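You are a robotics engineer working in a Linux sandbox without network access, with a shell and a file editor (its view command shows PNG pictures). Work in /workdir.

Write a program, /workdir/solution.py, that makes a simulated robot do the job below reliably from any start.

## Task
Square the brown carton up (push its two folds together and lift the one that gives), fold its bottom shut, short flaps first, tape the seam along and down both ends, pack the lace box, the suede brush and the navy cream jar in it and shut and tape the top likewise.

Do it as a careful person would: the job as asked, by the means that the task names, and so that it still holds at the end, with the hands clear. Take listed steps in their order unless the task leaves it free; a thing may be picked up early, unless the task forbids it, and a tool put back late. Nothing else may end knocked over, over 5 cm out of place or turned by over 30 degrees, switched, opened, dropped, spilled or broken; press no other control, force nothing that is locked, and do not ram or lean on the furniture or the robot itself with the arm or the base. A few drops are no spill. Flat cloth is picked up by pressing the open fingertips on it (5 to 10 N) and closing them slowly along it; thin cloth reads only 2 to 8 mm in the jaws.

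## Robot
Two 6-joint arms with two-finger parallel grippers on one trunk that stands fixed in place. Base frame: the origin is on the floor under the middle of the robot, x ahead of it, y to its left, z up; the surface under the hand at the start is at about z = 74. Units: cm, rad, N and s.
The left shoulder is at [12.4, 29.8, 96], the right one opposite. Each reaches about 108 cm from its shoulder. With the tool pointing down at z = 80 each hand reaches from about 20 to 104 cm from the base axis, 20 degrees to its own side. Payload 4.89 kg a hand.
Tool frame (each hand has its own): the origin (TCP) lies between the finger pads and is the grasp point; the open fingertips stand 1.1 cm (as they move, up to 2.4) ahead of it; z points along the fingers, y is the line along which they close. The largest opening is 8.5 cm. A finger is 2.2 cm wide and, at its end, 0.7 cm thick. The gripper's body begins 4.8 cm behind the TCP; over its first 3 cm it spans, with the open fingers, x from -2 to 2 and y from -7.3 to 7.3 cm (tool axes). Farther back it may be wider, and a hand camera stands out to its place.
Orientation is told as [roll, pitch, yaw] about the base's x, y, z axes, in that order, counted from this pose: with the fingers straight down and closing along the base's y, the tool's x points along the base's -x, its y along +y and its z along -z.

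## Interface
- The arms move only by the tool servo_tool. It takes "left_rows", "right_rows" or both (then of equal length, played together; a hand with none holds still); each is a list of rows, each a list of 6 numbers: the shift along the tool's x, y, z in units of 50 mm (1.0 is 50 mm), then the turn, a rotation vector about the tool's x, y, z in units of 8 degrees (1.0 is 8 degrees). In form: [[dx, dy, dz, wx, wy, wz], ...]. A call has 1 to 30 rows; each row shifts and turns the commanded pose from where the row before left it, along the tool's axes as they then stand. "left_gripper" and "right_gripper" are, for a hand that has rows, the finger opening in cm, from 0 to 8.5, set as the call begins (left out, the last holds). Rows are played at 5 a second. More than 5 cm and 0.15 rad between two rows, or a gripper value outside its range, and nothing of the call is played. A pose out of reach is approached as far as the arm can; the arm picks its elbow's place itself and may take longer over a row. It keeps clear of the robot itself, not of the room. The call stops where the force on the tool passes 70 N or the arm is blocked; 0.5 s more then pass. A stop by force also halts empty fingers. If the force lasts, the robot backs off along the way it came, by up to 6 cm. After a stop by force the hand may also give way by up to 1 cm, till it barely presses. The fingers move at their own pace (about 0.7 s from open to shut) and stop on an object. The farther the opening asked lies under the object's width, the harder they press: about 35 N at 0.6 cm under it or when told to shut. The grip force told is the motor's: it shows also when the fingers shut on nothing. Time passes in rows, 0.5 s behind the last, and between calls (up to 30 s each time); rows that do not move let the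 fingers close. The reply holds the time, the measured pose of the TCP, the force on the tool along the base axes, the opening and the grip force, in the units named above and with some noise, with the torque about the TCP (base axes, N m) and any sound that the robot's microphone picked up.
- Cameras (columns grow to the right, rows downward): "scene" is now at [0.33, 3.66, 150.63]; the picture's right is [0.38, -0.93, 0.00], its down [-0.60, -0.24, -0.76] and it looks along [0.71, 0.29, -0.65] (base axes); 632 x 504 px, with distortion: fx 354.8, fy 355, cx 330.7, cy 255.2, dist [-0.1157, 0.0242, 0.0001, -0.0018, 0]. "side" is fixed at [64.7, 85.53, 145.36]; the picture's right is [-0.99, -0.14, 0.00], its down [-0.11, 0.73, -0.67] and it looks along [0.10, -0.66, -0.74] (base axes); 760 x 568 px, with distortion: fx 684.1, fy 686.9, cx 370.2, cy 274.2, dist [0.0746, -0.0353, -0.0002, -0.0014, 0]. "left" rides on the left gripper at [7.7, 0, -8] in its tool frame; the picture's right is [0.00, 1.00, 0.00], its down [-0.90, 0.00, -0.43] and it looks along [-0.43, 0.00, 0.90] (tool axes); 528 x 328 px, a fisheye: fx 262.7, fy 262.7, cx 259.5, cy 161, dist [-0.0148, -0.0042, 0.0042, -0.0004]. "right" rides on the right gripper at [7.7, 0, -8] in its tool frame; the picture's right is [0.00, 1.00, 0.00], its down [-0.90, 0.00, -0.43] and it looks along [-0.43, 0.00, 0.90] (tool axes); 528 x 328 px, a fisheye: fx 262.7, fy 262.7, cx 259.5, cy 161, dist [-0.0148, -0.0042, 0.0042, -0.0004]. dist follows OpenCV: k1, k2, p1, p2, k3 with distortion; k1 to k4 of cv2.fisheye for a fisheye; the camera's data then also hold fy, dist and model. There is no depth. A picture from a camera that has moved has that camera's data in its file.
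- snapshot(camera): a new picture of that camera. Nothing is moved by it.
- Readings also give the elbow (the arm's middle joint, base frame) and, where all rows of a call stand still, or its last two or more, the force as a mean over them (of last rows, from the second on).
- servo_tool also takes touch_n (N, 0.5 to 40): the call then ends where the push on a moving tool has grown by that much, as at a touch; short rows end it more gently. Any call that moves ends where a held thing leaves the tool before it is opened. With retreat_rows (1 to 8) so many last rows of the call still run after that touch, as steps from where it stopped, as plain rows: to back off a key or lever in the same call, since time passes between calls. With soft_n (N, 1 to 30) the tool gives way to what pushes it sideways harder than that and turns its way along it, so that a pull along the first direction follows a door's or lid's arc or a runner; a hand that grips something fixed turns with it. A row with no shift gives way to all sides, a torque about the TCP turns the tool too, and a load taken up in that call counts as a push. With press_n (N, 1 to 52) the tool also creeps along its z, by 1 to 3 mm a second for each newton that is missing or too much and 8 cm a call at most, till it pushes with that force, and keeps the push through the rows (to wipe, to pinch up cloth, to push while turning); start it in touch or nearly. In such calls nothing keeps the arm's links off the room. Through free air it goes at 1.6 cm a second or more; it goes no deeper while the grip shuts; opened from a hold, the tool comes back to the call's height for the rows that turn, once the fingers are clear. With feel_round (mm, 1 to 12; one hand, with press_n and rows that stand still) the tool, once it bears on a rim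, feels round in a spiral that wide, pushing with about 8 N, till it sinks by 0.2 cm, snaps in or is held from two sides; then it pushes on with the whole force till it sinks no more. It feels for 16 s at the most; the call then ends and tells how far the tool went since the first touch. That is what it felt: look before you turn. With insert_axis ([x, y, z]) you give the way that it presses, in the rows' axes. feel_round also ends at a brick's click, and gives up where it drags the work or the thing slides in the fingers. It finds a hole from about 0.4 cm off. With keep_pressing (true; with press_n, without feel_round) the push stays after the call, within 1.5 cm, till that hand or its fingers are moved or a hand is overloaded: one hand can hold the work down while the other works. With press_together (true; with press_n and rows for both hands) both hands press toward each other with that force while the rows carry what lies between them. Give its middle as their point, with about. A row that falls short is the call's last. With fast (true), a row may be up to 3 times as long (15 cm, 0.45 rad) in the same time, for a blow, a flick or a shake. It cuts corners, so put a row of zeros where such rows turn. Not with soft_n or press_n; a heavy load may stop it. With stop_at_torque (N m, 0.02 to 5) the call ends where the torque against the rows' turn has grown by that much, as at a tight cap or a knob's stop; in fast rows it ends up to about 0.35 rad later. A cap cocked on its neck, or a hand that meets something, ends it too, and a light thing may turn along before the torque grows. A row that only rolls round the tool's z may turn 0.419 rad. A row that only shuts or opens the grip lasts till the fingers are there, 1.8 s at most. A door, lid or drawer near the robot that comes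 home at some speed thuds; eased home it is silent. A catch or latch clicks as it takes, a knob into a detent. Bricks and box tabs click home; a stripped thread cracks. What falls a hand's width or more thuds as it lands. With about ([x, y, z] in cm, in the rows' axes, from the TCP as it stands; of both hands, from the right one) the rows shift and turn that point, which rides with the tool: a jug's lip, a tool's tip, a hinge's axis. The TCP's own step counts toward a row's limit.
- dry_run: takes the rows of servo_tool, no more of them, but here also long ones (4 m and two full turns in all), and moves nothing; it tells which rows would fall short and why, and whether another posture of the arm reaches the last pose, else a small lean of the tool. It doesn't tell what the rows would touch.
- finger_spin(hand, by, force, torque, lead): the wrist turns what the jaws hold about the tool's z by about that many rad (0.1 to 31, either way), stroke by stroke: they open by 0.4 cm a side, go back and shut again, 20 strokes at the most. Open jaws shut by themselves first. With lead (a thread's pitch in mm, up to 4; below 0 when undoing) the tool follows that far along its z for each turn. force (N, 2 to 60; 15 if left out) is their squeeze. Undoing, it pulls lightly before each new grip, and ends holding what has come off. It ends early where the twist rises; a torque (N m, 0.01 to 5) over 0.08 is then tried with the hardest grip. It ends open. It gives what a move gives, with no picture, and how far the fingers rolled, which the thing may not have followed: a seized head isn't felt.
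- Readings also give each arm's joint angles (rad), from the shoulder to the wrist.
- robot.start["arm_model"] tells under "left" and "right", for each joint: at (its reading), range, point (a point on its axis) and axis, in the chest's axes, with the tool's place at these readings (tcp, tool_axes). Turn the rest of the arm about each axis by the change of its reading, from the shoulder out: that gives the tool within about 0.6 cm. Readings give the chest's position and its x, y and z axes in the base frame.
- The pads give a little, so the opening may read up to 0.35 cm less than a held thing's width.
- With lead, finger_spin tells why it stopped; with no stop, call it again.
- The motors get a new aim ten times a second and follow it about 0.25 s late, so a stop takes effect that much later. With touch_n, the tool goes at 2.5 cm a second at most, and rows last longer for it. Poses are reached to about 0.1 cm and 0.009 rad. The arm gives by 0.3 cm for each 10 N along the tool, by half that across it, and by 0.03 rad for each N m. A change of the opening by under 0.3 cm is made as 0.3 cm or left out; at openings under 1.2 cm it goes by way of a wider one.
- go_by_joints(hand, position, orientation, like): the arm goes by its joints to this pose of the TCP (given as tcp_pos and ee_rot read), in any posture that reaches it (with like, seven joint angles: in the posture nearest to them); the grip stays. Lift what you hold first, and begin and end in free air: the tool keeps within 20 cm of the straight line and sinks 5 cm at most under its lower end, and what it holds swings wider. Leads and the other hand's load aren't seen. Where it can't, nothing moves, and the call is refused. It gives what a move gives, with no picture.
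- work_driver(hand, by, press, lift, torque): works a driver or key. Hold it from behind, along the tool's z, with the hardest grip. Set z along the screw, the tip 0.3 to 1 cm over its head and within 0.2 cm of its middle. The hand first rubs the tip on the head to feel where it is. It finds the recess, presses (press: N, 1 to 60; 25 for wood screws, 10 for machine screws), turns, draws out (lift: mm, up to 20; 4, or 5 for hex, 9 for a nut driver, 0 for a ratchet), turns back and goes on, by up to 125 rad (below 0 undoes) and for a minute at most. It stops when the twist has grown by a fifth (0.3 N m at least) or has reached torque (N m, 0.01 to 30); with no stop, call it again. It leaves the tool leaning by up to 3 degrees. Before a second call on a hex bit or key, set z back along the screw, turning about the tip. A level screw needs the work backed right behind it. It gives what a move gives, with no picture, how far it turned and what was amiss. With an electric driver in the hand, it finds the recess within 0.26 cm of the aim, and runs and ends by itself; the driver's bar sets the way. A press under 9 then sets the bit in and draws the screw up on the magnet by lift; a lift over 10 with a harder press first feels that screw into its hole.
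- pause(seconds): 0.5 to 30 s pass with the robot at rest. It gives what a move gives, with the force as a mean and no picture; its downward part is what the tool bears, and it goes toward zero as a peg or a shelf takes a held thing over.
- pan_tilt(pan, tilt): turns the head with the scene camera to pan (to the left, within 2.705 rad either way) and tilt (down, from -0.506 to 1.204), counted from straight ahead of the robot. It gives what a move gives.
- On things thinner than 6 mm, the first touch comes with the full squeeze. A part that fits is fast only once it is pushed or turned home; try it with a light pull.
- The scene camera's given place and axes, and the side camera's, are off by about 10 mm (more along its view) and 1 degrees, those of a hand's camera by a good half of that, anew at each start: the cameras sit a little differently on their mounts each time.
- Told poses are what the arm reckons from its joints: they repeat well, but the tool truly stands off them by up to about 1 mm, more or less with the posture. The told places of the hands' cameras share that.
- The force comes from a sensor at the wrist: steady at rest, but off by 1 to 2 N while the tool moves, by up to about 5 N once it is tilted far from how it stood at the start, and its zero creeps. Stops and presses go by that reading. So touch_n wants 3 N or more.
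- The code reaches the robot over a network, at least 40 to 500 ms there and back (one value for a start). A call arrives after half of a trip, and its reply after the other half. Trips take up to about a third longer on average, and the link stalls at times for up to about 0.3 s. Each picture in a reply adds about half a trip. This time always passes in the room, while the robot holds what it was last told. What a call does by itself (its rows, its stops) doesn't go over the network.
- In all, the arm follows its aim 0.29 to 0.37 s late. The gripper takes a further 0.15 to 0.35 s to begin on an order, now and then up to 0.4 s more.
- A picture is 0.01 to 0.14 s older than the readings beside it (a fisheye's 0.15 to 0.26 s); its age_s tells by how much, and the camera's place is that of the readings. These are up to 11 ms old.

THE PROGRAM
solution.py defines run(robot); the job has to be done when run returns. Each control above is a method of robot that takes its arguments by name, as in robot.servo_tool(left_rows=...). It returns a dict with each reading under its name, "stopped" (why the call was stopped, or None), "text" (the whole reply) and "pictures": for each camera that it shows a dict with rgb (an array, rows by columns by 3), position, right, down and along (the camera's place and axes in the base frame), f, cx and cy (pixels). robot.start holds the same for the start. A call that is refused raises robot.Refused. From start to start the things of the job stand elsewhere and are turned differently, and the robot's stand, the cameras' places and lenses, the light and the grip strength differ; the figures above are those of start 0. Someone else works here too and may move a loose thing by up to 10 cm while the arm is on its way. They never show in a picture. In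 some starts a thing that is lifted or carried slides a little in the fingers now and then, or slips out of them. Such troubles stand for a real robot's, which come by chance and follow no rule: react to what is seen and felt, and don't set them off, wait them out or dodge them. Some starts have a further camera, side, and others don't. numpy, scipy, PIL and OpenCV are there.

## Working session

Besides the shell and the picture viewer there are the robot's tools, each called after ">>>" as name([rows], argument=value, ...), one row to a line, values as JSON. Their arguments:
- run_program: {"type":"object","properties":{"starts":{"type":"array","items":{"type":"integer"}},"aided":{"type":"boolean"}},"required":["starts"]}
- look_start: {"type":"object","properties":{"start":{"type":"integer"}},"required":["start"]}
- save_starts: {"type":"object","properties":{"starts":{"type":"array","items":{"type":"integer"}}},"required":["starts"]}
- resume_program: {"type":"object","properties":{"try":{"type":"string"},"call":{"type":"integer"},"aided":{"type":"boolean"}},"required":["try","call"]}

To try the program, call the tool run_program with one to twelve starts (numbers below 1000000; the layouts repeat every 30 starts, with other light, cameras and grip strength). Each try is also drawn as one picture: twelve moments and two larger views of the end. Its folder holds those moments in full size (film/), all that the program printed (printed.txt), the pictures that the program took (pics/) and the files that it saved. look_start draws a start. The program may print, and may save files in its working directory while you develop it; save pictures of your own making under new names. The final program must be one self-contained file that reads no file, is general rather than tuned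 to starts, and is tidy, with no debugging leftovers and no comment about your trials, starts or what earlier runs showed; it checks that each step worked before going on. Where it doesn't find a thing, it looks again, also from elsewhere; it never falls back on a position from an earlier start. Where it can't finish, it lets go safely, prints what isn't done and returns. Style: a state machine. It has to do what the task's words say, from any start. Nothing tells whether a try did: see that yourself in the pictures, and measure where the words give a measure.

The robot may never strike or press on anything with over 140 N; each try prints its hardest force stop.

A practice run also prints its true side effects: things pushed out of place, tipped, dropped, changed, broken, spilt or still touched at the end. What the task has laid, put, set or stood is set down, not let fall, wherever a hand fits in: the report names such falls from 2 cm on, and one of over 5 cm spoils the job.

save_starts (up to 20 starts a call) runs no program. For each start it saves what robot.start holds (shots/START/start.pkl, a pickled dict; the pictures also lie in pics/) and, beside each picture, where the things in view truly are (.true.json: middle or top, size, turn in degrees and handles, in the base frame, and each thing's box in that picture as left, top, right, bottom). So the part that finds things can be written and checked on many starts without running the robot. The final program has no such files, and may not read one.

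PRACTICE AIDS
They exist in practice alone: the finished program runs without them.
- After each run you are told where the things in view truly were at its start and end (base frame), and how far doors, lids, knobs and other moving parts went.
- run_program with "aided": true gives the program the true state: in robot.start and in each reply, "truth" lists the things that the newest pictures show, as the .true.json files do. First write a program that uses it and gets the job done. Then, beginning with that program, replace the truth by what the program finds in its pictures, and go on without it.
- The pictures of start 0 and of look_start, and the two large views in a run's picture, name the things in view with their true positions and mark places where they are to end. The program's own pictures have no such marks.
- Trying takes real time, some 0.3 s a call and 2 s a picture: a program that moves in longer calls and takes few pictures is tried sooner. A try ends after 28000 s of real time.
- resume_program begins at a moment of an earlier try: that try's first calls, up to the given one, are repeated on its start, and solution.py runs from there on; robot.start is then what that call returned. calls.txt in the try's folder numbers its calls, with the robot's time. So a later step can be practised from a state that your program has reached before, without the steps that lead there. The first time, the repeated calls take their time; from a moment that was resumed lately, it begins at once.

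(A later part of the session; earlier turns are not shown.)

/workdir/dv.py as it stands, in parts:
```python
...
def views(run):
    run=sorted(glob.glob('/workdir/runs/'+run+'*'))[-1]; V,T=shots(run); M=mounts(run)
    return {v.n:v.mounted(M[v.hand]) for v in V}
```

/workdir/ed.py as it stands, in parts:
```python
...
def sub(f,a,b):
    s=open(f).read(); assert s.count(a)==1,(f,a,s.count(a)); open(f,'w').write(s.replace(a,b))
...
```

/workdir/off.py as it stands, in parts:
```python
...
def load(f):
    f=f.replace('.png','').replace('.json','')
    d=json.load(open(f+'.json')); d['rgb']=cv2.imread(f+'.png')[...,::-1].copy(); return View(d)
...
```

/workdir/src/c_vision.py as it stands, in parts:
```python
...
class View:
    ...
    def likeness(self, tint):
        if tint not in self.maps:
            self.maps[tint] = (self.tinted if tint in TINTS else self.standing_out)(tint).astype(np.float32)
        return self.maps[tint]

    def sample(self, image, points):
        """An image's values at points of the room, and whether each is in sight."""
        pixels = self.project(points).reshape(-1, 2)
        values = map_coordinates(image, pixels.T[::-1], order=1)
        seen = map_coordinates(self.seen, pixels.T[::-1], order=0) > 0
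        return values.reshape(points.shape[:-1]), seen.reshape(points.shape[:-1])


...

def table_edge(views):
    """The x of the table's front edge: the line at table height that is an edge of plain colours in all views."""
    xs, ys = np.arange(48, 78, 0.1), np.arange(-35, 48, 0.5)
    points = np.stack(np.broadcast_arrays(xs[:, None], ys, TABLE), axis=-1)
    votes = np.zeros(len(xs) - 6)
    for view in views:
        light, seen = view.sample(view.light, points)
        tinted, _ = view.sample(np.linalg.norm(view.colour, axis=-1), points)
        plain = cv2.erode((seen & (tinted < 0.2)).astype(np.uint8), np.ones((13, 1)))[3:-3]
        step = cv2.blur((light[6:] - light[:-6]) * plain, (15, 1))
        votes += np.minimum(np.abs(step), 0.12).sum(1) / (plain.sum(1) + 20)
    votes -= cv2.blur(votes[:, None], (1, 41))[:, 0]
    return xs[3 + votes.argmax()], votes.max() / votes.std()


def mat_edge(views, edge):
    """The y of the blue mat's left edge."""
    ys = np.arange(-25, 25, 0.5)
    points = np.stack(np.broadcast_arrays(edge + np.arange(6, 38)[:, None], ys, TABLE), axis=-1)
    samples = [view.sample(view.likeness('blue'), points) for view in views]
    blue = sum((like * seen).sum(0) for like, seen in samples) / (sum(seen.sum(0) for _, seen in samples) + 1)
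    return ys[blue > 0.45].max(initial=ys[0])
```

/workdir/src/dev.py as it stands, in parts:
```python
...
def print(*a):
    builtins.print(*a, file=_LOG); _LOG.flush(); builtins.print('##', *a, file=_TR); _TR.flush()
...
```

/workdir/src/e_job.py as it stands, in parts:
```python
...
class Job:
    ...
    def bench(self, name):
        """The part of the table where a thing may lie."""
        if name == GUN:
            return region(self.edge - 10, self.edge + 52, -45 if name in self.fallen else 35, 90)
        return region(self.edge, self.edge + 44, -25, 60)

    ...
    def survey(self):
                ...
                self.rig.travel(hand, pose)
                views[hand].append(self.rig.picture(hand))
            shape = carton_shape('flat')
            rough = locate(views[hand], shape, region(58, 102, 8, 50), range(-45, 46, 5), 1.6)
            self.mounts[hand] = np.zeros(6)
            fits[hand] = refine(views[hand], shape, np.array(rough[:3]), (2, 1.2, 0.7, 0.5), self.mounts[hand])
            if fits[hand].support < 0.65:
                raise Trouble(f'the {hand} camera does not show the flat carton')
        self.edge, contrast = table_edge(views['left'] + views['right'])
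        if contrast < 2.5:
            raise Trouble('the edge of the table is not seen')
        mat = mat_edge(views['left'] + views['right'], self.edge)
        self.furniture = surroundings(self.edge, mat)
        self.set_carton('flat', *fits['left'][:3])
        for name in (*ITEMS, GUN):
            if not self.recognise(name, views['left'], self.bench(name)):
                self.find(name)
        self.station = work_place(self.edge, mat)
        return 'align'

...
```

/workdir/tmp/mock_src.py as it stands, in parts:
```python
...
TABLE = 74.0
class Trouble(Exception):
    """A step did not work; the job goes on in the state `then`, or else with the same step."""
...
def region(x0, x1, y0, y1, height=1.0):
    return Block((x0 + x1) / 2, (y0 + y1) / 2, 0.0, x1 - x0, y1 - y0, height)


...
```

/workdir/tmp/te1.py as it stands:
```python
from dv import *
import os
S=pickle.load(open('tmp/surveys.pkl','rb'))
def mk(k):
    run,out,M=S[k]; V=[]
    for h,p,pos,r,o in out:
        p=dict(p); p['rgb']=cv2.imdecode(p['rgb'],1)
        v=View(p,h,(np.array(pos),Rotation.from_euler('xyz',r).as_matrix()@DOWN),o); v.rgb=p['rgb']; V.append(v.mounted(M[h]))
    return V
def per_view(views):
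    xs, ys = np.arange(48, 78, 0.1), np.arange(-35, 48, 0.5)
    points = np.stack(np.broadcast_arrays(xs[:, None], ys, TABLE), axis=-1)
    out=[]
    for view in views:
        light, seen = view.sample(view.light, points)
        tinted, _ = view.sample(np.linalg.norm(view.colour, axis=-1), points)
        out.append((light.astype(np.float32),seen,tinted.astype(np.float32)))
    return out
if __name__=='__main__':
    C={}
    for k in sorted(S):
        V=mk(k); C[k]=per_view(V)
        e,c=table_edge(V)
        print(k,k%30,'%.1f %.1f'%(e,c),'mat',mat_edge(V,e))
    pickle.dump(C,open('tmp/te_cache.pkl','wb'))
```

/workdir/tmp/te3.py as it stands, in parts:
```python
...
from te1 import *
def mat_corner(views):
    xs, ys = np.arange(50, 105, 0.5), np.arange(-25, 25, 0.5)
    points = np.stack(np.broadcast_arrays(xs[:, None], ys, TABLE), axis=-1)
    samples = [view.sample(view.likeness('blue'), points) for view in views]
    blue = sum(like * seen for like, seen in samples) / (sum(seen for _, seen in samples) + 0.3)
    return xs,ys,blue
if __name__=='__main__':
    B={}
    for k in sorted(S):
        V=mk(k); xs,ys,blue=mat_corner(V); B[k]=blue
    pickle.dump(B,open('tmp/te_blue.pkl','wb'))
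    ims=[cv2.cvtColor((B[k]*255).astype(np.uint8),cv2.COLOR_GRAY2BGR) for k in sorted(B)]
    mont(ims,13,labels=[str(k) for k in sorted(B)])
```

View /workdir/tmp/m1.png

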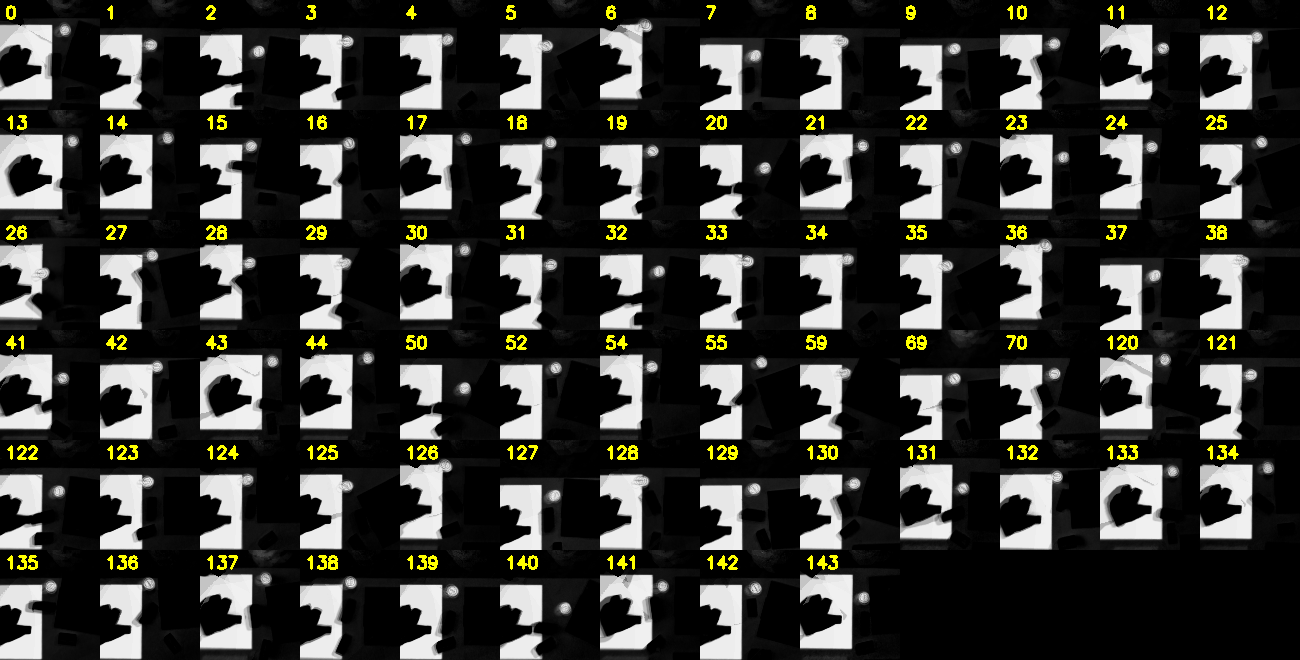

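```bash
cd /workdir && cat > tmp/te4.py <<'EOF'
import pickle,numpy as np,cv2
from scipy.signal import find_peaks
B=pickle.load(open('tmp/te_blue.pkl','rb')); C=pickle.load(open('tmp/te_cache.pkl','rb'))
X,Y=np.arange(50,105,0.5),np.arange(-25,25,0.5); xs=np.arange(48,78,0.1)
rows=[]
for k in sorted(B,key=lambda k:(k%30,k)):
    blue=B[k]>0.45
    near=X[blue.sum(1)>24].min(); left=Y[blue.sum(0)>28].max()
    votes=np.zeros(len(xs)-6)
    for light,seen,tinted in C[k]:
        plain = cv2.erode((seen & (tinted < 0.2)).astype(np.uint8), np.ones((13, 1)))[3:-3]
        step = cv2.blur((light[6:] - light[:-6]) * plain, (15, 1))
        votes += np.minimum(np.abs(step), 0.12).sum(1) / (plain.sum(1) + 20)
    votes -= cv2.blur(votes[:, None], (1, 41))[:, 0]
    x=xs[3:-3]; v=np.where((x>near-7)&(x<near-1),votes,0)
    pk=find_peaks(v,distance=10)[0]; pk=pk[np.argsort(-v[pk])]
    rows.append('%3d near %.1f left %4.1f e %.1f (%.1f) r2 %.2f'%(k,near,left,x[pk[0]],near-x[pk[0]],v[pk[1]]/v[pk[0]] if len(pk)>1 else 0))
for i in range(0,len(rows),3): print(' | '.join(rows[i:i+3]))
EOF
python3 tmp/te4.py
```

```text
  0 near 62.5 left  0.5 e 58.8 (3.7) r2 0.10 |  30 near 62.5 left  0.5 e 58.7 (3.8) r2 0.10 | 120 near 62.5 left  0.5 e 58.7 (3.8) r2 0.14
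  1 near 67.5 left -4.5 e 63.7 (3.8) r2 0.03 |  31 near 67.5 left -4.5 e 63.7 (3.8) r2 0.04 | 121 near 67.5 left -4.5 e 63.6 (3.9) r2 0.01
  2 near 67.5 left -4.5 e 63.7 (3.8) r2 0.07 |  32 near 67.5 left -4.5 e 63.7 (3.8) r2 0.01 | 122 near 67.5 left -4.5 e 63.8 (3.7) r2 0.04
  3 near 67.0 left -4.5 e 63.7 (3.3) r2 0.11 |  33 near 67.0 left -4.5 e 63.6 (3.4) r2 0.09 | 123 near 67.5 left -4.5 e 63.6 (3.9) r2 -0.01
  4 near 67.5 left -4.5 e 63.7 (3.8) r2 0.02 |  34 near 67.5 left -4.5 e 63.6 (3.9) r2 -0.00 | 124 near 67.5 left -4.5 e 63.6 (3.9) r2 0.04
  5 near 67.0 left -4.5 e 63.7 (3.3) r2 0.07 |  35 near 67.0 left -4.5 e 63.7 (3.3) r2 0.04 | 125 near 67.5 left -4.5 e 63.6 (3.9) r2 0.04
  6 near 62.5 left -4.5 e 58.7 (3.8) r2 0.12 |  36 near 62.5 left -4.5 e 58.9 (3.6) r2 0.11 | 126 near 62.5 left -4.5 e 58.9 (3.6) r2 0.11
  7 near 72.5 left -4.5 e 68.7 (3.8) r2 0.04 |  37 near 72.5 left -4.5 e 68.7 (3.8) r2 0.05 | 127 near 72.5 left -4.5 e 68.8 (3.7) r2 0.07
  8 near 67.5 left -4.5 e 63.8 (3.7) r2 -0.01 |  38 near 67.5 left -4.5 e 63.6 (3.9) r2 0.03 | 128 near 67.5 left -4.5 e 63.7 (3.8) r2 0.03
  9 near 72.5 left -4.5 e 68.9 (3.6) r2 0.02 |  69 near 72.5 left -4.5 e 68.9 (3.6) r2 0.05 | 129 near 72.5 left -4.5 e 68.9 (3.6) r2 0.00
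 10 near 67.5 left -4.5 e 63.7 (3.8) r2 0.10 |  70 near 67.5 left -4.5 e 63.7 (3.8) r2 0.02 | 130 near 67.5 left -4.5 e 63.8 (3.7) r2 0.12
 11 near 62.5 left  0.5 e 58.7 (3.8) r2 0.05 |  41 near 62.5 left  0.5 e 58.7 (3.8) r2 0.10 | 131 near 62.5 left  0.5 e 58.7 (3.8) r2 0.08
 12 near 67.5 left  0.5 e 63.8 (3.7) r2 0.02 |  42 near 67.0 left  0.5 e 63.6 (3.4) r2 0.06 | 132 near 67.0 left  0.5 e 63.7 (3.3) r2 0.12
 13 near 62.5 left  6.0 e 58.7 (3.8) r2 0.18 |  43 near 62.5 left  5.5 e 58.8 (3.7) r2 0.27 | 133 near 62.5 left  5.5 e 58.7 (3.8) r2 0.25
 14 near 62.5 left  0.5 e 58.8 (3.7) r2 0.25 |  44 near 62.5 left  0.5 e 58.7 (3.8) r2 0.19 | 134 near 62.5 left  0.5 e 58.7 (3.8) r2 0.53
 15 near 67.5 left -4.5 e 63.7 (3.8) r2 0.00 | 135 near 67.5 left -4.5 e 63.8 (3.7) r2 0.05 |  16 near 67.5 left -4.5 e 63.7 (3.8) r2 0.05
136 near 67.5 left -4.5 e 63.6 (3.9) r2 0.08 |  17 near 62.5 left  0.5 e 58.8 (3.7) r2 0.11 | 137 near 62.0 left  0.5 e 58.7 (3.3) r2 0.11
 18 near 67.5 left -4.5 e 63.7 (3.8) r2 0.03 | 138 near 67.5 left -4.5 e 63.8 (3.7) r2 -0.00 |  19 near 67.5 left -4.5 e 63.7 (3.8) r2 0.02
139 near 67.5 left -4.5 e 63.7 (3.8) r2 0.03 |  20 near 67.5 left -4.5 e 63.7 (3.8) r2 0.07 |  50 near 67.5 left -4.5 e 63.7 (3.8) r2 0.05
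140 near 67.5 left -4.5 e 63.7 (3.8) r2 0.03 |  21 near 62.0 left  0.5 e 58.7 (3.3) r2 0.09 | 141 near 62.5 left  0.5 e 58.9 (3.6) r2 0.05
 22 near 67.5 left -4.5 e 63.7 (3.8) r2 0.05 |  52 near 67.5 left -4.5 e 63.7 (3.8) r2 0.09 | 142 near 67.5 left -4.5 e 63.8 (3.7) r2 0.05
 23 near 62.5 left  0.5 e 58.8 (3.7) r2 0.10 | 143 near 62.5 left  0.5 e 58.8 (3.7) r2 0.18 |  24 near 62.5 left -4.5 e 58.6 (3.9) r2 0.23
 54 near 63.0 left -4.5 e 58.8 (4.2) r2 0.17 |  25 near 67.0 left -4.5 e 63.7 (3.3) r2 -0.00 |  55 near 67.5 left -4.5 e 63.7 (3.8) r2 0.00
 26 near 62.5 left -4.5 e 58.8 (3.7) r2 0.11 |  27 near 67.5 left -4.5 e 63.8 (3.7) r2 0.04 |  28 near 62.5 left -4.5 e 58.9 (3.6) r2 0.08
 29 near 67.5 left -4.5 e 63.7 (3.8) r2 0.04 |  59 near 67.5 left -4.5 e 63.7 (3.8) r2 0.02
```

```bash
cd /workdir && cat > tmp/e130.py <<'EOF'
from ed import *
sub(C,'''def table_edge(views):
    """The x of the table's front edge: the line at table height that is an edge of plain colours in all views."""
    xs, ys = np.arange(48, 78, 0.1), np.arange(-35, 48, 0.5)
''','''def mat_corner(views):
    """The x of the blue mat's near side and the y of its left side."""
    xs, ys = np.arange(50, 105, 0.5), np.arange(-25, 25, 0.5)
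    points = np.stack(np.broadcast_arrays(xs[:, None], ys, TABLE), axis=-1)
    samples = [view.sample(view.likeness('blue'), points) for view in views]
    blue = sum(like * seen for like, seen in samples) > 0.45 * (sum(seen for _, seen in samples) + 0.3)
    xs, ys = xs[blue.sum(1) > 24], ys[blue.sum(0) > 28]
    if not (xs.size and ys.size):
        raise Trouble('the mat on the table is not seen')
    return xs.min(), ys.max()


def table_edge(views, mat_side):
    """The x of the table's front edge: the line before the mat that is an edge of plain colours in all views."""
    xs, ys = mat_side + np.arange(-9, -1.2, 0.1), np.arange(-35, 48, 0.5)
''')
s=open(C).read()
i=s.index("    votes -= cv2.blur(votes[:, None], (1, 41))")
s=s[:i]+'''    if votes.max() < 1.5 * np.median(votes):
        raise Trouble('the edge of the table is not seen')
    return xs[3 + votes.argmax()]
'''
open(C,'w').write(s)
sub(J,'''        self.edge, contrast = table_edge(views['left'] + views['right'])
        if contrast < 2.5:
            raise Trouble('the edge of the table is not seen')
        mat = mat_edge(views['left'] + views['right'], self.edge)
''','''        mat_side, mat = mat_corner(views['left'] + views['right'])
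        self.edge = table_edge(views['left'] + views['right'], mat_side)
''')
sub(J,"return region(self.edge, self.edge + 44, -25, 60)","return region(self.edge - 3, self.edge + 44, -25, 60)")
EOF
cat ed.py; PYTHONPATH=. python3 tmp/e130.py && tail -32 src/c_vision.py && cat > tmp/te5.py <<'EOF'
import sys; sys.path.insert(0,'tmp')
from te1 import *
C=pickle.load(open('tmp/te_cache.pkl','rb'))
rows=[]
for k in sorted(S,key=lambda k:(k%30,k)):
    V=mk(k); near,left=mat_corner(V)
    xs, ys = near + np.arange(-9, -1.2, 0.1), np.arange(-35, 48, 0.5)
    points = np.stack(np.broadcast_arrays(xs[:, None], ys, TABLE), axis=-1)
    votes = np.zeros(len(xs) - 6)
    for view in V:
        light, seen = view.sample(view.light, points)
        tinted, _ = view.sample(np.linalg.norm(view.colour, axis=-1), points)
        plain = cv2.erode((seen & (tinted < 0.2)).astype(np.uint8), np.ones((13, 1)))[3:-3]
        step = cv2.blur((light[6:] - light[:-6]) * plain, (15, 1))
        votes += np.minimum(np.abs(step), 0.12).sum(1) / (plain.sum(1) + 20)
    rows.append('%3d e %.1f (%.1f) c %.1f'%(k,xs[3+votes.argmax()],near-xs[3+votes.argmax()],votes.max()/np.median(votes)))
for i in range(0,len(rows),5): print(' | '.join(rows[i:i+5]))
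EOF
PYTHONPATH=.:$PYTHONPATH python3 tmp/te5.py
```

```text
A,B,C,D,J=('/workdir/src/'+n+'.py' for n in ('a_geometry','b_robot','c_vision','d_things','e_job'))
def sub(f,a,b):
    s=open(f).read(); assert s.count(a)==1,(f,a,s.count(a)); open(f,'w').write(s.replace(a,b))
def between(f,a,b,new):
    s=open(f).read(); assert s.count(a)==1,(f,a,s.count(a)); i=s.index(a); j=s.index(b,i) if b else len(s); open(f,'w').write(s[:i]+new+s[j:])
            return np.r_[((like - wanted) * also)[seen], values * (5, 5, 0.02)]

        values = least_squares(lambda v: misses(v - 10), values + 10, diff_step=2e-3, x_scale=(1, 1, 5)).x - 10
    return motion(values)


def mat_corner(views):
    """The x of the blue mat's near side and the y of its left side."""
    xs, ys = np.arange(50, 105, 0.5), np.arange(-25, 25, 0.5)
    points = np.stack(np.broadcast_arrays(xs[:, None], ys, TABLE), axis=-1)
    samples = [view.sample(view.likeness('blue'), points) for view in views]
    blue = sum(like * seen for like, seen in samples) > 0.45 * (sum(seen for _, seen in samples) + 0.3)
    xs, ys = xs[blue.sum(1) > 24], ys[blue.sum(0) > 28]
    if not (xs.size and ys.size):
        raise Trouble('the mat on the table is not seen')
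    return xs.min(), ys.max()


def table_edge(views, mat_side):
    """The x of the table's front edge: the line before the mat that is an edge of plain colours in all views."""
    xs, ys = mat_side + np.arange(-9, -1.2, 0.1), np.arange(-35, 48, 0.5)
    points = np.stack(np.broadcast_arrays(xs[:, None], ys, TABLE), axis=-1)
    votes = np.zeros(len(xs) - 6)
    for view in views:
        light, seen = view.sample(view.light, points)
        tinted, _ = view.sample(np.linalg.norm(view.colour, axis=-1), points)
        plain = cv2.erode((seen & (tinted < 0.2)).astype(np.uint8), np.ones((13, 1)))[3:-3]
        step = cv2.blur((light[6:] - light[:-6]) * plain, (15, 1))
        votes += np.minimum(np.abs(step), 0.12).sum(1) / (plain.sum(1) + 20)
    if votes.max() < 1.5 * np.median(votes):
        raise Trouble('the edge of the table is not seen')
    return xs[3 + votes.argmax()]
  0 e 58.8 (3.7) c 2.8 |  30 e 58.7 (3.8) c 2.6 | 120 e 58.7 (3.8) c 2.8 |   1 e 63.7 (3.8) c 4.6 |  31 e 63.7 (3.8) c 5.0
121 e 63.6 (3.9) c 7.5 |   2 e 63.7 (3.8) c 3.9 |  32 e 63.7 (3.8) c 4.6 | 122 e 63.8 (3.7) c 4.8 |   3 e 63.7 (3.3) c 3.8
 33 e 63.6 (3.4) c 3.9 | 123 e 63.6 (3.9) c 5.5 |   4 e 63.7 (3.8) c 4.2 |  34 e 63.6 (3.9) c 5.0 | 124 e 63.6 (3.9) c 4.4
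  5 e 63.7 (3.3) c 4.4 |  35 e 63.7 (3.3) c 4.7 | 125 e 63.6 (3.9) c 6.0 |   6 e 58.7 (3.8) c 2.8 |  36 e 58.8 (3.7) c 3.0
126 e 58.8 (3.7) c 3.2 |   7 e 68.7 (3.8) c 6.7 |  37 e 68.7 (3.8) c 5.9 | 127 e 68.8 (3.7) c 7.4 |   8 e 63.8 (3.7) c 5.4
 38 e 63.6 (3.9) c 3.7 | 128 e 63.7 (3.8) c 4.6 |   9 e 68.9 (3.6) c 7.1 |  69 e 68.9 (3.6) c 7.1 | 129 e 68.9 (3.6) c 8.3
 10 e 63.7 (3.8) c 3.5 |  70 e 63.7 (3.8) c 5.0 | 130 e 63.8 (3.7) c 2.7 |  11 e 58.7 (3.8) c 2.8 |  41 e 58.7 (3.8) c 3.1
131 e 58.7 (3.8) c 2.9 |  12 e 63.8 (3.7) c 3.5 |  42 e 63.6 (3.4) c 4.6 | 132 e 63.7 (3.3) c 3.7 |  13 e 58.7 (3.8) c 2.0
 43 e 58.8 (3.7) c 2.1 | 133 e 58.7 (3.8) c 1.8 |  14 e 58.8 (3.7) c 2.0 |  44 e 58.7 (3.8) c 2.3 | 134 e 58.7 (3.8) c 1.6
 15 e 63.7 (3.8) c 5.5 | 135 e 63.8 (3.7) c 5.1 |  16 e 63.7 (3.8) c 3.5 | 136 e 63.7 (3.8) c 4.6 |  17 e 58.8 (3.7) c 3.0
137 e 58.7 (3.3) c 2.9 |  18 e 63.7 (3.8) c 4.7 | 138 e 63.8 (3.7) c 4.4 |  19 e 63.7 (3.8) c 5.8 | 139 e 63.7 (3.8) c 3.3
 20 e 63.7 (3.8) c 4.6 |  50 e 63.7 (3.8) c 4.5 | 140 e 63.7 (3.8) c 5.9 |  21 e 58.7 (3.3) c 2.9 | 141 e 58.9 (3.6) c 3.1
 22 e 63.7 (3.8) c 4.9 |  52 e 63.7 (3.8) c 4.3 | 142 e 63.8 (3.7) c 4.0 |  23 e 58.8 (3.7) c 3.2 | 143 e 58.8 (3.7) c 2.8
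 24 e 58.6 (3.9) c 2.4 |  54 e 58.8 (4.2) c 2.2 |  25 e 63.7 (3.3) c 5.7 |  55 e 63.7 (3.8) c 5.7 |  26 e 58.7 (3.8) c 3.1
 27 e 63.8 (3.7) c 4.3 |  28 e 58.8 (3.7) c 2.7 |  29 e 63.7 (3.8) c 5.0 |  59 e 63.7 (3.8) c 6.0
```

```bash
cd /workdir && head -20 runs/062_start142/log.txt; grep -n "square" runs/062_start142/trace.txt | head -40 | cut -c1-230; cat src/b_robot.py
```

```text
[0 t0 cpu1] survey None  
[18 t46 cpu15] align flat (83.8,26.7,-14.2) bbf0 btf0 bw178 fbf0 ftf0 lbf0 ltf0 lw2 rbf-0
[34 t94 cpu17] align flat (68.3,30.0,-0.0) bbf0 btf0 bw178 fbf0 ftf0 lbf0 ltf0 lw2 rbf0
[36 t96 cpu18] gather flat (69.5,30.1,-1.5) bbf0 btf0 bw178 fbf0 ftf0 lbf0 ltf0 lw2 rbf0
[49 t128 cpu20] gather flat (69.5,30.1,-1.5) bbf0 btf0 bw178 fbf0 ftf0 lbf0 ltf0 lw2 rbf0 rtf-0 rw2
[64 t154 cpu25] gather flat (69.5,30.1,-1.5) bbf0 btf0 bw178 fbf0 ftf0 lbf0 ltf0 lw2 rbf0 rtf-0 rw2
[78 t189 cpu27] gather flat (69.5,30.1,-1.5) bbf0 btf0 bw178 fbf0 ftf0 lbf0 ltf0 lw2 rbf0 rtf-0 rw2
[78 t189 cpu27] square flat (69.5,30.1,-1.5) bbf0 btf0 bw178 fbf0 ftf0 lbf0 ltf0 lw2 rbf0 rtf-0 rw2
square: a hand meets something beside the folds
[85 t209 cpu28] gather flat (69.5,30.1,-1.5) bbf0 btf0 bw178 fbf0 ftf0 lbf0 ltf0 lw2 rbf0 rtf-0 rw2
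[85 t209 cpu28] square flat (69.5,30.1,-1.5) bbf0 btf0 bw178 fbf0 ftf0 lbf0 ltf0 lw2 rbf0 rtf-0 rw2
square: a hand meets something beside the folds
[92 t228 cpu29] gather flat (69.7,29.9,-1.4) bbf0 btf0 bw178 fbf0 ftf0 lbf0 ltf0 lw2 rbf0 rtf-0 rw2
[92 t228 cpu29] square flat (69.7,29.9,-1.4) bbf0 btf0 bw178 fbf0 ftf0 lbf0 ltf0 lw2 rbf0 rtf-0 rw2
square: a hand meets something beside the folds
[99 t247 cpu29] gather flat (69.6,29.9,-1.5) bbf0 btf0 bw178 fbf0 ftf0 lbf0 ltf0 lw2 rbf0 rtf-0 rw2
[99 t247 cpu29] square flat (69.6,29.9,-1.5) bbf0 btf0 bw178 fbf0 ftf0 lbf0 ltf0 lw2 rbf0 rtf-0 rw2
square: a hand meets something beside the folds
[106 t266 cpu30] gather flat (69.7,29.9,-1.6) bbf0 btf0 bw178 fbf0 ftf0 lbf0 ltf0 lw2 rbf0 rtf-0 rw2
[106 t266 cpu30] square flat (69.7,29.9,-1.6) bbf0 btf0 bw178 fbf0 ftf0 lbf0 ltf0 lw2 rbf0 rtf-0 rw2
86:## [78 t189 cpu27] square flat (69.5,30.1,-1.5) bbf0 btf0 bw178 fbf0 ftf0 lbf0 ltf0 lw2 rbf0 rtf-0 rw2
89:81 t198 square:1252>travel:361 17 L(70.0,52.5,83.2) F(-0.5,-0.7,0.7) o6.0 
90:82 t201 square:1253>travel:361 16 R(69.0,12.2,84.8) F(-1.1,-0.1,1.4) o8.5 
91:83 t204 square:1254 2 L(70.1,52.4,79.1) F(-1.2,-2.0,2.2) o6.2 R(68.9,12.1,80.2) F(-0.6,0.4,1.3) o8.5 STOP stopped in row 2 (left hand): the force on the tool changed by as much
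92:## square: a hand meets something beside the folds
96:## [85 t209 cpu28] square flat (69.5,30.1,-1.5) bbf0 btf0 bw178 fbf0 ftf0 lbf0 ltf0 lw2 rbf0 rtf-0 rw2
99:88 t216 square:1252>travel:361 12 L(70.2,52.2,83.1) F(0.3,-0.4,-0.1) o6.0 
100:89 t220 square:1253>travel:361 16 R(69.2,11.9,84.8) F(-0.4,0.2,1.1) o8.5 
101:90 t223 square:1254 2 L(70.3,52.2,79.2) F(-0.7,-1.8,1.9) o6.2 R(69.2,11.9,80.1) F(-0.6,0.6,1.1) o8.5 STOP stopped in row 2 (left hand): the force on the tool changed by as much
102:## square: a hand meets something beside the folds
106:## [92 t228 cpu29] square flat (69.7,29.9,-1.4) bbf0 btf0 bw178 fbf0 ftf0 lbf0 ltf0 lw2 rbf0 rtf-0 rw2
109:95 t235 square:1252>travel:361 12 L(70.1,52.2,83.0) F(-0.8,-1.2,0.5) o6.0 
110:96 t239 square:1253>travel:361 16 R(69.1,12.0,85.0) F(-0.6,0.4,1.3) o8.5 
111:97 t242 square:1254 2 L(70.3,52.2,79.2) F(-1.1,-2.3,2.3) o6.2 R(69.2,12.0,80.2) F(-0.9,0.4,1.3) o8.5 STOP stopped in row 2 (left hand): the force on the tool changed by as much
112:## square: a hand meets something beside the folds
116:## [99 t247 cpu29] square flat (69.6,29.9,-1.5) bbf0 btf0 bw178 fbf0 ftf0 lbf0 ltf0 lw2 rbf0 rtf-0 rw2
119:102 t254 square:1252>travel:361 12 L(70.2,52.2,83.0) F(-0.4,-1.1,-0.6) o6.0 
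120:103 t258 square:1253>travel:361 16 R(69.1,11.9,84.5) F(-0.4,0.2,1.2) o8.5 
121:104 t261 square:1254 2 L(70.4,52.2,79.2) F(-0.6,-1.9,1.9) o6.2 R(69.2,11.9,80.2) F(-1.0,0.8,0.7) o8.5 STOP stopped in row 2 (left hand): the force on the tool changed by as much
122:## square: a hand meets something beside the folds
126:## [106 t266 cpu30] square flat (69.7,29.9,-1.6) bbf0 btf0 bw178 fbf0 ftf0 lbf0 ltf0 lw2 rbf0 rtf-0 rw2
129:109 t273 square:1252>travel:361 12 L(70.2,52.1,83.0) F(-0.4,-0.6,-0.3) o6.0 
130:110 t277 square:1253>travel:361 16 R(69.0,12.0,84.6) F(-0.9,1.0,0.9) o8.5 
131:111 t280 square:1254 2 L(70.2,52.1,77.5) F(-0.9,-0.4,0.2) o6.0 R(69.2,11.9,79.2) F(-0.9,0.8,1.0) o8.5 
132:112 t282 square:1256 6 L(70.2,52.1,76.0) F(-0.2,-0.4,0.2) o6.0 R(69.2,11.9,77.7) F(-1.0,0.7,1.5) o8.5 
133:113 t284 square:1258 7 L(70.1,51.6,76.1) F(-1.4,11.5,-0.9) o6.0 R(69.3,13.1,77.7) F(0.6,-12.1,0.6) o8.6 
134:114 t291 square:1275 30 L(70.2,41.3,76.3) F(-0.6,1.4,0.6) o6.0 R(69.1,17.0,94.0) F(-1.0,-1.2,2.4) o8.5 
135:115 t294 square:1275 14 L(70.1,41.6,76.3) F(-1.9,7.7,0.5) o6.0 R(70.3,19.8,89.7) F(-3.6,-5.4,8.5) o8.6 
136:116 t296 square:1277>press:275 4 R(70.3,19.8,89.6) F(-2.2,-5.4,12.1) o8.7 L(70.1,41.5,76.3) F(-2.2,7.4,-0.1) o6.0 
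137:117 t297 square:1277>press:275 4 R(70.4,19.8,89.5) F(-3.6,-5.1,15.2) o8.7 L(70.1,41.6,76.3) F(-2.2,8.0,-0.5) o6.0 
138:118 t299 square:1279 7 L(64.2,57.2,96.3) F(-0.9,-0.7,-0.9) o6.0 R(70.3,20.1,89.1) F(-0.4,1.7,7.6) o8.5 
139:119 t301 square:1280 4 R(70.0,24.9,87.8) F(-1.5,-0.1,2.6) o8.5 
140:120 t304 square:1281 17 R(70.1,27.8,86.5) F(-2.6,-0.6,3.5) o8.6 STOP stopped in row 13 (right hand): the force on the tool changed by as mu
141:121 t306 square:1282 9 R(70.4,17.7,89.5) F(-3.8,1.4,6.5) o8.5 
142:122 t309 square:1283 9 R(67.5,7.7,95.2) F(-1.9,1.0,1.6) o8.5 
143:## [122 t309 cpu31] square squared (69.7,27.6,0.0) bbf0 btf0 bw98 fbf0 ftf0 lbf0 ltf0 lw82 rbf0 rtf-0 rw2
146:## [124 t312 cpu32] stand squared (70.1,24.5,1.3) bbf0 btf0 bw98 fbf0 ftf0 lbf0 ltf0 lw82 rbf0 rtf-0 rw82


# ---------------------------------------------------------------- robot

# A thing in the fingers: the opening on it, balls that fill it (in the tool's axes) and where it belongs.
Hold = namedtuple('Hold', 'name width balls pose opening headroom')


class Rig:
    """The robot's controls in terms of poses, and travel that keeps clear of known things."""

    def __init__(self, robot, obstacles):
        self.robot = robot
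        self.obstacles = obstacles
        self.reply = robot.start
        self.aim = {hand: self.pose(hand) for hand in SIDE}
        self.held = dict.fromkeys(SIDE)
        self.heard = set()

    def pose(self, hand):
        turn = Rotation.from_euler('xyz', self.reply[hand + '_ee_rot']).as_matrix()
        return np.array(self.reply[hand + '_tcp_pos'], float), turn @ DOWN

    def force(self, hand):
        return np.array(self.reply[hand + '_contact_force'], float)

    def opening(self, hand):
        return self.reply[hand + '_opening']

    def lost(self, hand):
        hold, stop = self.held[hand], self.reply['stopped'] or ''
        return bool(hold) and (self.opening(hand) < hold.width - 0.5 or f'({hand} hand): the held thing left' in stop)

    def sync(self, *hands):
        """Counts further moves from where the hands are."""
        for hand in hands:
            self.aim[hand] = self.pose(hand)

    def play(self, paths, grip=None, **options):
        """Runs the hands through lists of poses. Tells whether a touch that was asked for ended it."""
        count = max(map(len, paths.values()))
        for first in range(0, count, 30):
            call = {hand + '_gripper': float(opening) for hand, opening in (grip or {}).items()}
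            for hand, path in paths.items():
                rows = call[hand + '_rows'] = []
                for index in range(first, min(count, first + 30)):
                    (p, axes), goal = self.aim[hand], path[min(index, len(path) - 1)]
                    turn = Rotation.from_matrix(axes.T @ goal[1]).as_rotvec(degrees=True)
                    rows.append(np.r_[axes.T @ (goal[0] - p) / 5, turn / 8].tolist())
                    self.aim[hand] = goal
            try:
                self.reply = self.robot.servo_tool(**call, **options)
            except self.robot.Refused as refusal:
                self.sync(*paths)
                raise Trouble(f'a move was refused: {refusal}')
            text, stop = self.reply['text'], self.reply['stopped']
            self.heard.update(line for line in text.split('\n') if 'heard' in line)
            for hand in filter(self.lost, paths):
                raise Trouble(f'the {self.held[hand].name} has slipped out of the fingers')
            if stop or 'as far as the arm can' in text:
                self.sync(*paths)
                if stop and 'held thing left' in stop:  # only card that the open fingers were pressing on
                    row = first + int(re.search(r'\d+', stop)[0])
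                    remaining = {hand: path[row:] or path[-1:] for hand, path in paths.items()}
                    return self.move(**remaining, grip=grip, **options)
                if stop and 'touch_n' in options:
                    return True
                raise Trouble(f'a move ended early: {stop or "out of reach"}')
        return False

    def move(self, left=None, right=None, step=4.0, turn=7.5, rest=0, grip=None, **options):
        """Takes each hand along straight lines through one pose or a list of them, both in step."""
        goals = {hand: [self.aim[hand]] + (goal if isinstance(goal, list) else [goal])
                 for hand, goal in (('left', left), ('right', right)) if goal is not None}
        paths = {hand: [] for hand in goals}
        for leg in range(1, max(map(len, goals.values()))):
            legs = {}
            for hand, way in goals.items():
                (p0, r0), (p1, r1) = (way[min(index, len(way) - 1)] for index in (leg - 1, leg))
                legs[hand] = p0, r0, p1 - p0, Rotation.from_matrix(r1 @ r0.T).as_rotvec()
            rows = max(1, *(math.ceil(max(np.linalg.norm(shift) / step, np.linalg.norm(np.degrees(spin)) / turn))
                            for _, _, shift, spin in legs.values()))
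            for hand, (p0, r0, shift, spin) in legs.items():
                paths[hand] += [(p0 + shift * part, cv2.Rodrigues(spin * part)[0] @ r0)
                                for part in np.arange(1, rows + 1) / rows]
        return self.play({hand: path + path[-1:] * rest for hand, path in paths.items()}, grip, **options)

    def grip(self, hand, opening):
        self.play({hand: [self.aim[hand]]}, {hand: opening})

    def feel(self, hand):
        """The force on a hand at rest."""
        self.play({hand: [self.aim[hand]] * 3})
        return self.force(hand)

    def press(self, hand, direction, force, reach, zero):
        """Moves a hand along a direction till it pushes with about that force, or with all that its grip bears."""
        hold, gone, step = self.held[hand], 0.0, 0.0
        give = 0.04 + 0.1 * bool(hold) * (1 - (direction @ self.aim[hand][1][:, 2]) ** 2)
        while gone < reach:
            missing = force - (zero - self.force(hand)) @ direction
            prised = hold and self.opening(hand) > hold.width + 0.15
            if abs(missing) < 0.2 * force or (prised and 0 < missing < 0.55 * force):
                return
            if missing * step < 0:
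                give *= 0.6
            step = float(np.clip(missing * give, -0.8, 0.8))
            self.move(**{hand: shifted(self.aim[hand], *(step * direction))}, rest=3)
            gone += abs(step)
        raise Trouble(f'the {hand} hand does not find the surface that it should press on')

    def balls(self, hand, opening=None):
        balls = hand_balls(self.opening(hand) if opening is None else opening)
        return np.vstack([balls, self.held[hand].balls]) if self.held[hand] else balls

    def clearance(self, hand, q, balls, blocks=None):
        """For each row of joint angles, how far the arm stays off the blocks (or else off everything known)."""
        centres, radii = arm_balls(hand, q, balls)
        gaps = [block.distance(centres) for block in (self.obstacles() if blocks is None else blocks)]
        if blocks is None:
            other = OTHER[hand]
            theirs, sizes = arm_balls(other, joints(other, [self.aim[other]], None), self.balls(other))
            apart = np.linalg.norm(centres[:, :, None] - theirs[0], axis=-1) - sizes
            gaps += [centres[..., 2] - TABLE, apart.min(-1) - 1]
        return (np.min(gaps, axis=0) - radii).min(-1)

    def clearances(self, hand, ways, opening, blocks, spare):
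        """For equally long lists of poses, how far the empty arm stays off the blocks; -inf out of reach."""
        q = joints(hand, [pose for way in ways for pose in way], spare).reshape(len(ways), -1, 6)
        gaps, reached = np.full(len(ways), -np.inf), ~np.isnan(q).any((1, 2))
        if reached.any():
            along = self.clearance(hand, q[reached].reshape(-1, 6), hand_balls(opening), blocks)
            gaps[reached] = along.reshape(reached.sum(), -1).min(1)
        return gaps

    def route(self, hand, goal, balls):
        """Rows of joint angles along a short, clear way to the goal."""
        start, end = joints(hand, [self.aim[hand]], None)[0], joints(hand, [goal], 0)[0]
        if np.isnan(end).any():
            raise Trouble(f'the {hand} hand cannot reach {goal[0].round()}')
        ends = self.clearance(hand, np.array([start, end]), balls)
        weight = vec(70, 70, 50, 25, 25, 25)

        def lengths(way):
            return np.r_[0, np.cumsum(np.linalg.norm(np.diff(way, axis=0) * weight, axis=1) + 1e-6)]

        def above(pose, q):
            lifts = (0, 9), (0, 14), (0, 18), (3, 18), (10, 21), (6, 24)
            lifted = joints(hand, [shifted(pose, -back, 0, up) for back, up in lifts])
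            raised = [q + (0, -lift, fold, 0, 0, 0) for lift, fold in ((0.08, 0), (0.18, 0), (0.3, 0.1), (0.45, 0.45))]
            return raised + list(lifted[~np.isnan(lifted).any(1)])

        firsts, lasts = above(self.aim[hand], start), above(goal, end)
        detours = np.random.default_rng(0).normal((0, -0.3, 0.3, 0, 0, 0), (0.35, 0.2, 0.3, 0.2, 0.2, 0.5), (60, 6))
        ways = [[start, end]] + [[start, first, last, end] for first in firsts for last in lasts]
        ways += [[start, firsts[0], start + (end - start) * part + detour, lasts[0], end]
                 for detour in detours for part in (0.1, 0.5)]
        if self.held[hand]:  # a load may have to rise far, out from behind something
            ways += [[start, first, firsts[-1], last, end] for first in firsts for last in lasts]
        best, best_margin = None, -math.inf
        for way in sorted(map(np.array, ways), key=lambda way: lengths(way)[-1]):
            if way[:, 2].min() < min(0.3, start[2], end[2]) or way[:, 2].max() > 2.7 or np.abs(way[:, 5]).max() > 3.06:
                continue
            marks = lengths(way)
            gone = np.linspace(0, marks[-1], int(marks[-1] / 1.5) + 2)
            q = np.column_stack([np.interp(gone, marks, column) for column in way.T])
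            wanted = np.minimum(3.0, np.minimum(ends[0] + 0.15 * gone, ends[1] + 0.15 * gone[::-1]) - 0.3)
            gaps = self.clearance(hand, q, balls)
            margin = (gaps - wanted).min()
            if self.held[hand]:  # a load is not swung back over the table's edge
                x = links(hand, q)[0][:, 0]
                margin = min(margin, (x.min() - min(x[0], x[-1]) + 2) / 20)
            if margin > best_margin and (margin > -1 or gaps.min() > 0.5):
                best, best_margin = q, margin
            if margin >= 0:
                break
        if best is None:
            raise Trouble(f'the {hand} hand finds no clear way to {goal[0].round()}')
        return best

    def travel(self, hand, goal, opening=None):
        """Takes a hand through free air to the goal."""
        self.sync(hand)
        widest = max(self.opening(hand), opening or 0)
        tcp, axes, _ = links(hand, self.route(hand, goal, self.balls(hand, widest)))
        step = 3.0 if self.held[hand] else 4.5
        turns = Rotation.from_matrix(axes[1:] @ axes[:-1].transpose(0, 2, 1)).magnitude()
        effort = np.r_[0, np.cumsum(np.maximum(np.linalg.norm(np.diff(tcp, axis=0), axis=1) / step, turns / 0.14))]
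        keep = [0]
        for index in range(1, len(effort) - 1):
            if effort[index + 1] - effort[keep[-1]] > 1:
                keep.append(index)
        path = [(tcp[index], axes[index]) for index in keep[1:]] + [goal]
        self.move(**{hand: path}, step=4.8, turn=8.3, rest=1, grip=None if opening is None else {hand: opening})
        self.sync(hand)

    def picture(self, hand):
        return View(self.robot.snapshot(camera=hand)['pictures'][hand], hand, self.pose(hand), self.opening(hand))


CAMERA_AT = vec(7.7, 0, -8)
CAMERA_AXES = rot(EY, -25.5) @ rot(EZ, 90)


def viewpoint(target, distance, slant, bearing, spin):
    """The pose from which the hand's camera sees the target clear of the fingers.

    The camera stands off by `slant` from the vertical toward `bearing`; at spin 0 it is on the robot's side.
    """
    lean = rot(rot(EZ, bearing) @ EY, slant)
    axes = lean @ rot(EZ, spin) @ DOWN @ rot(EY, 17)
    return target + distance * lean @ EZ - axes @ CAMERA_AT, axes
```

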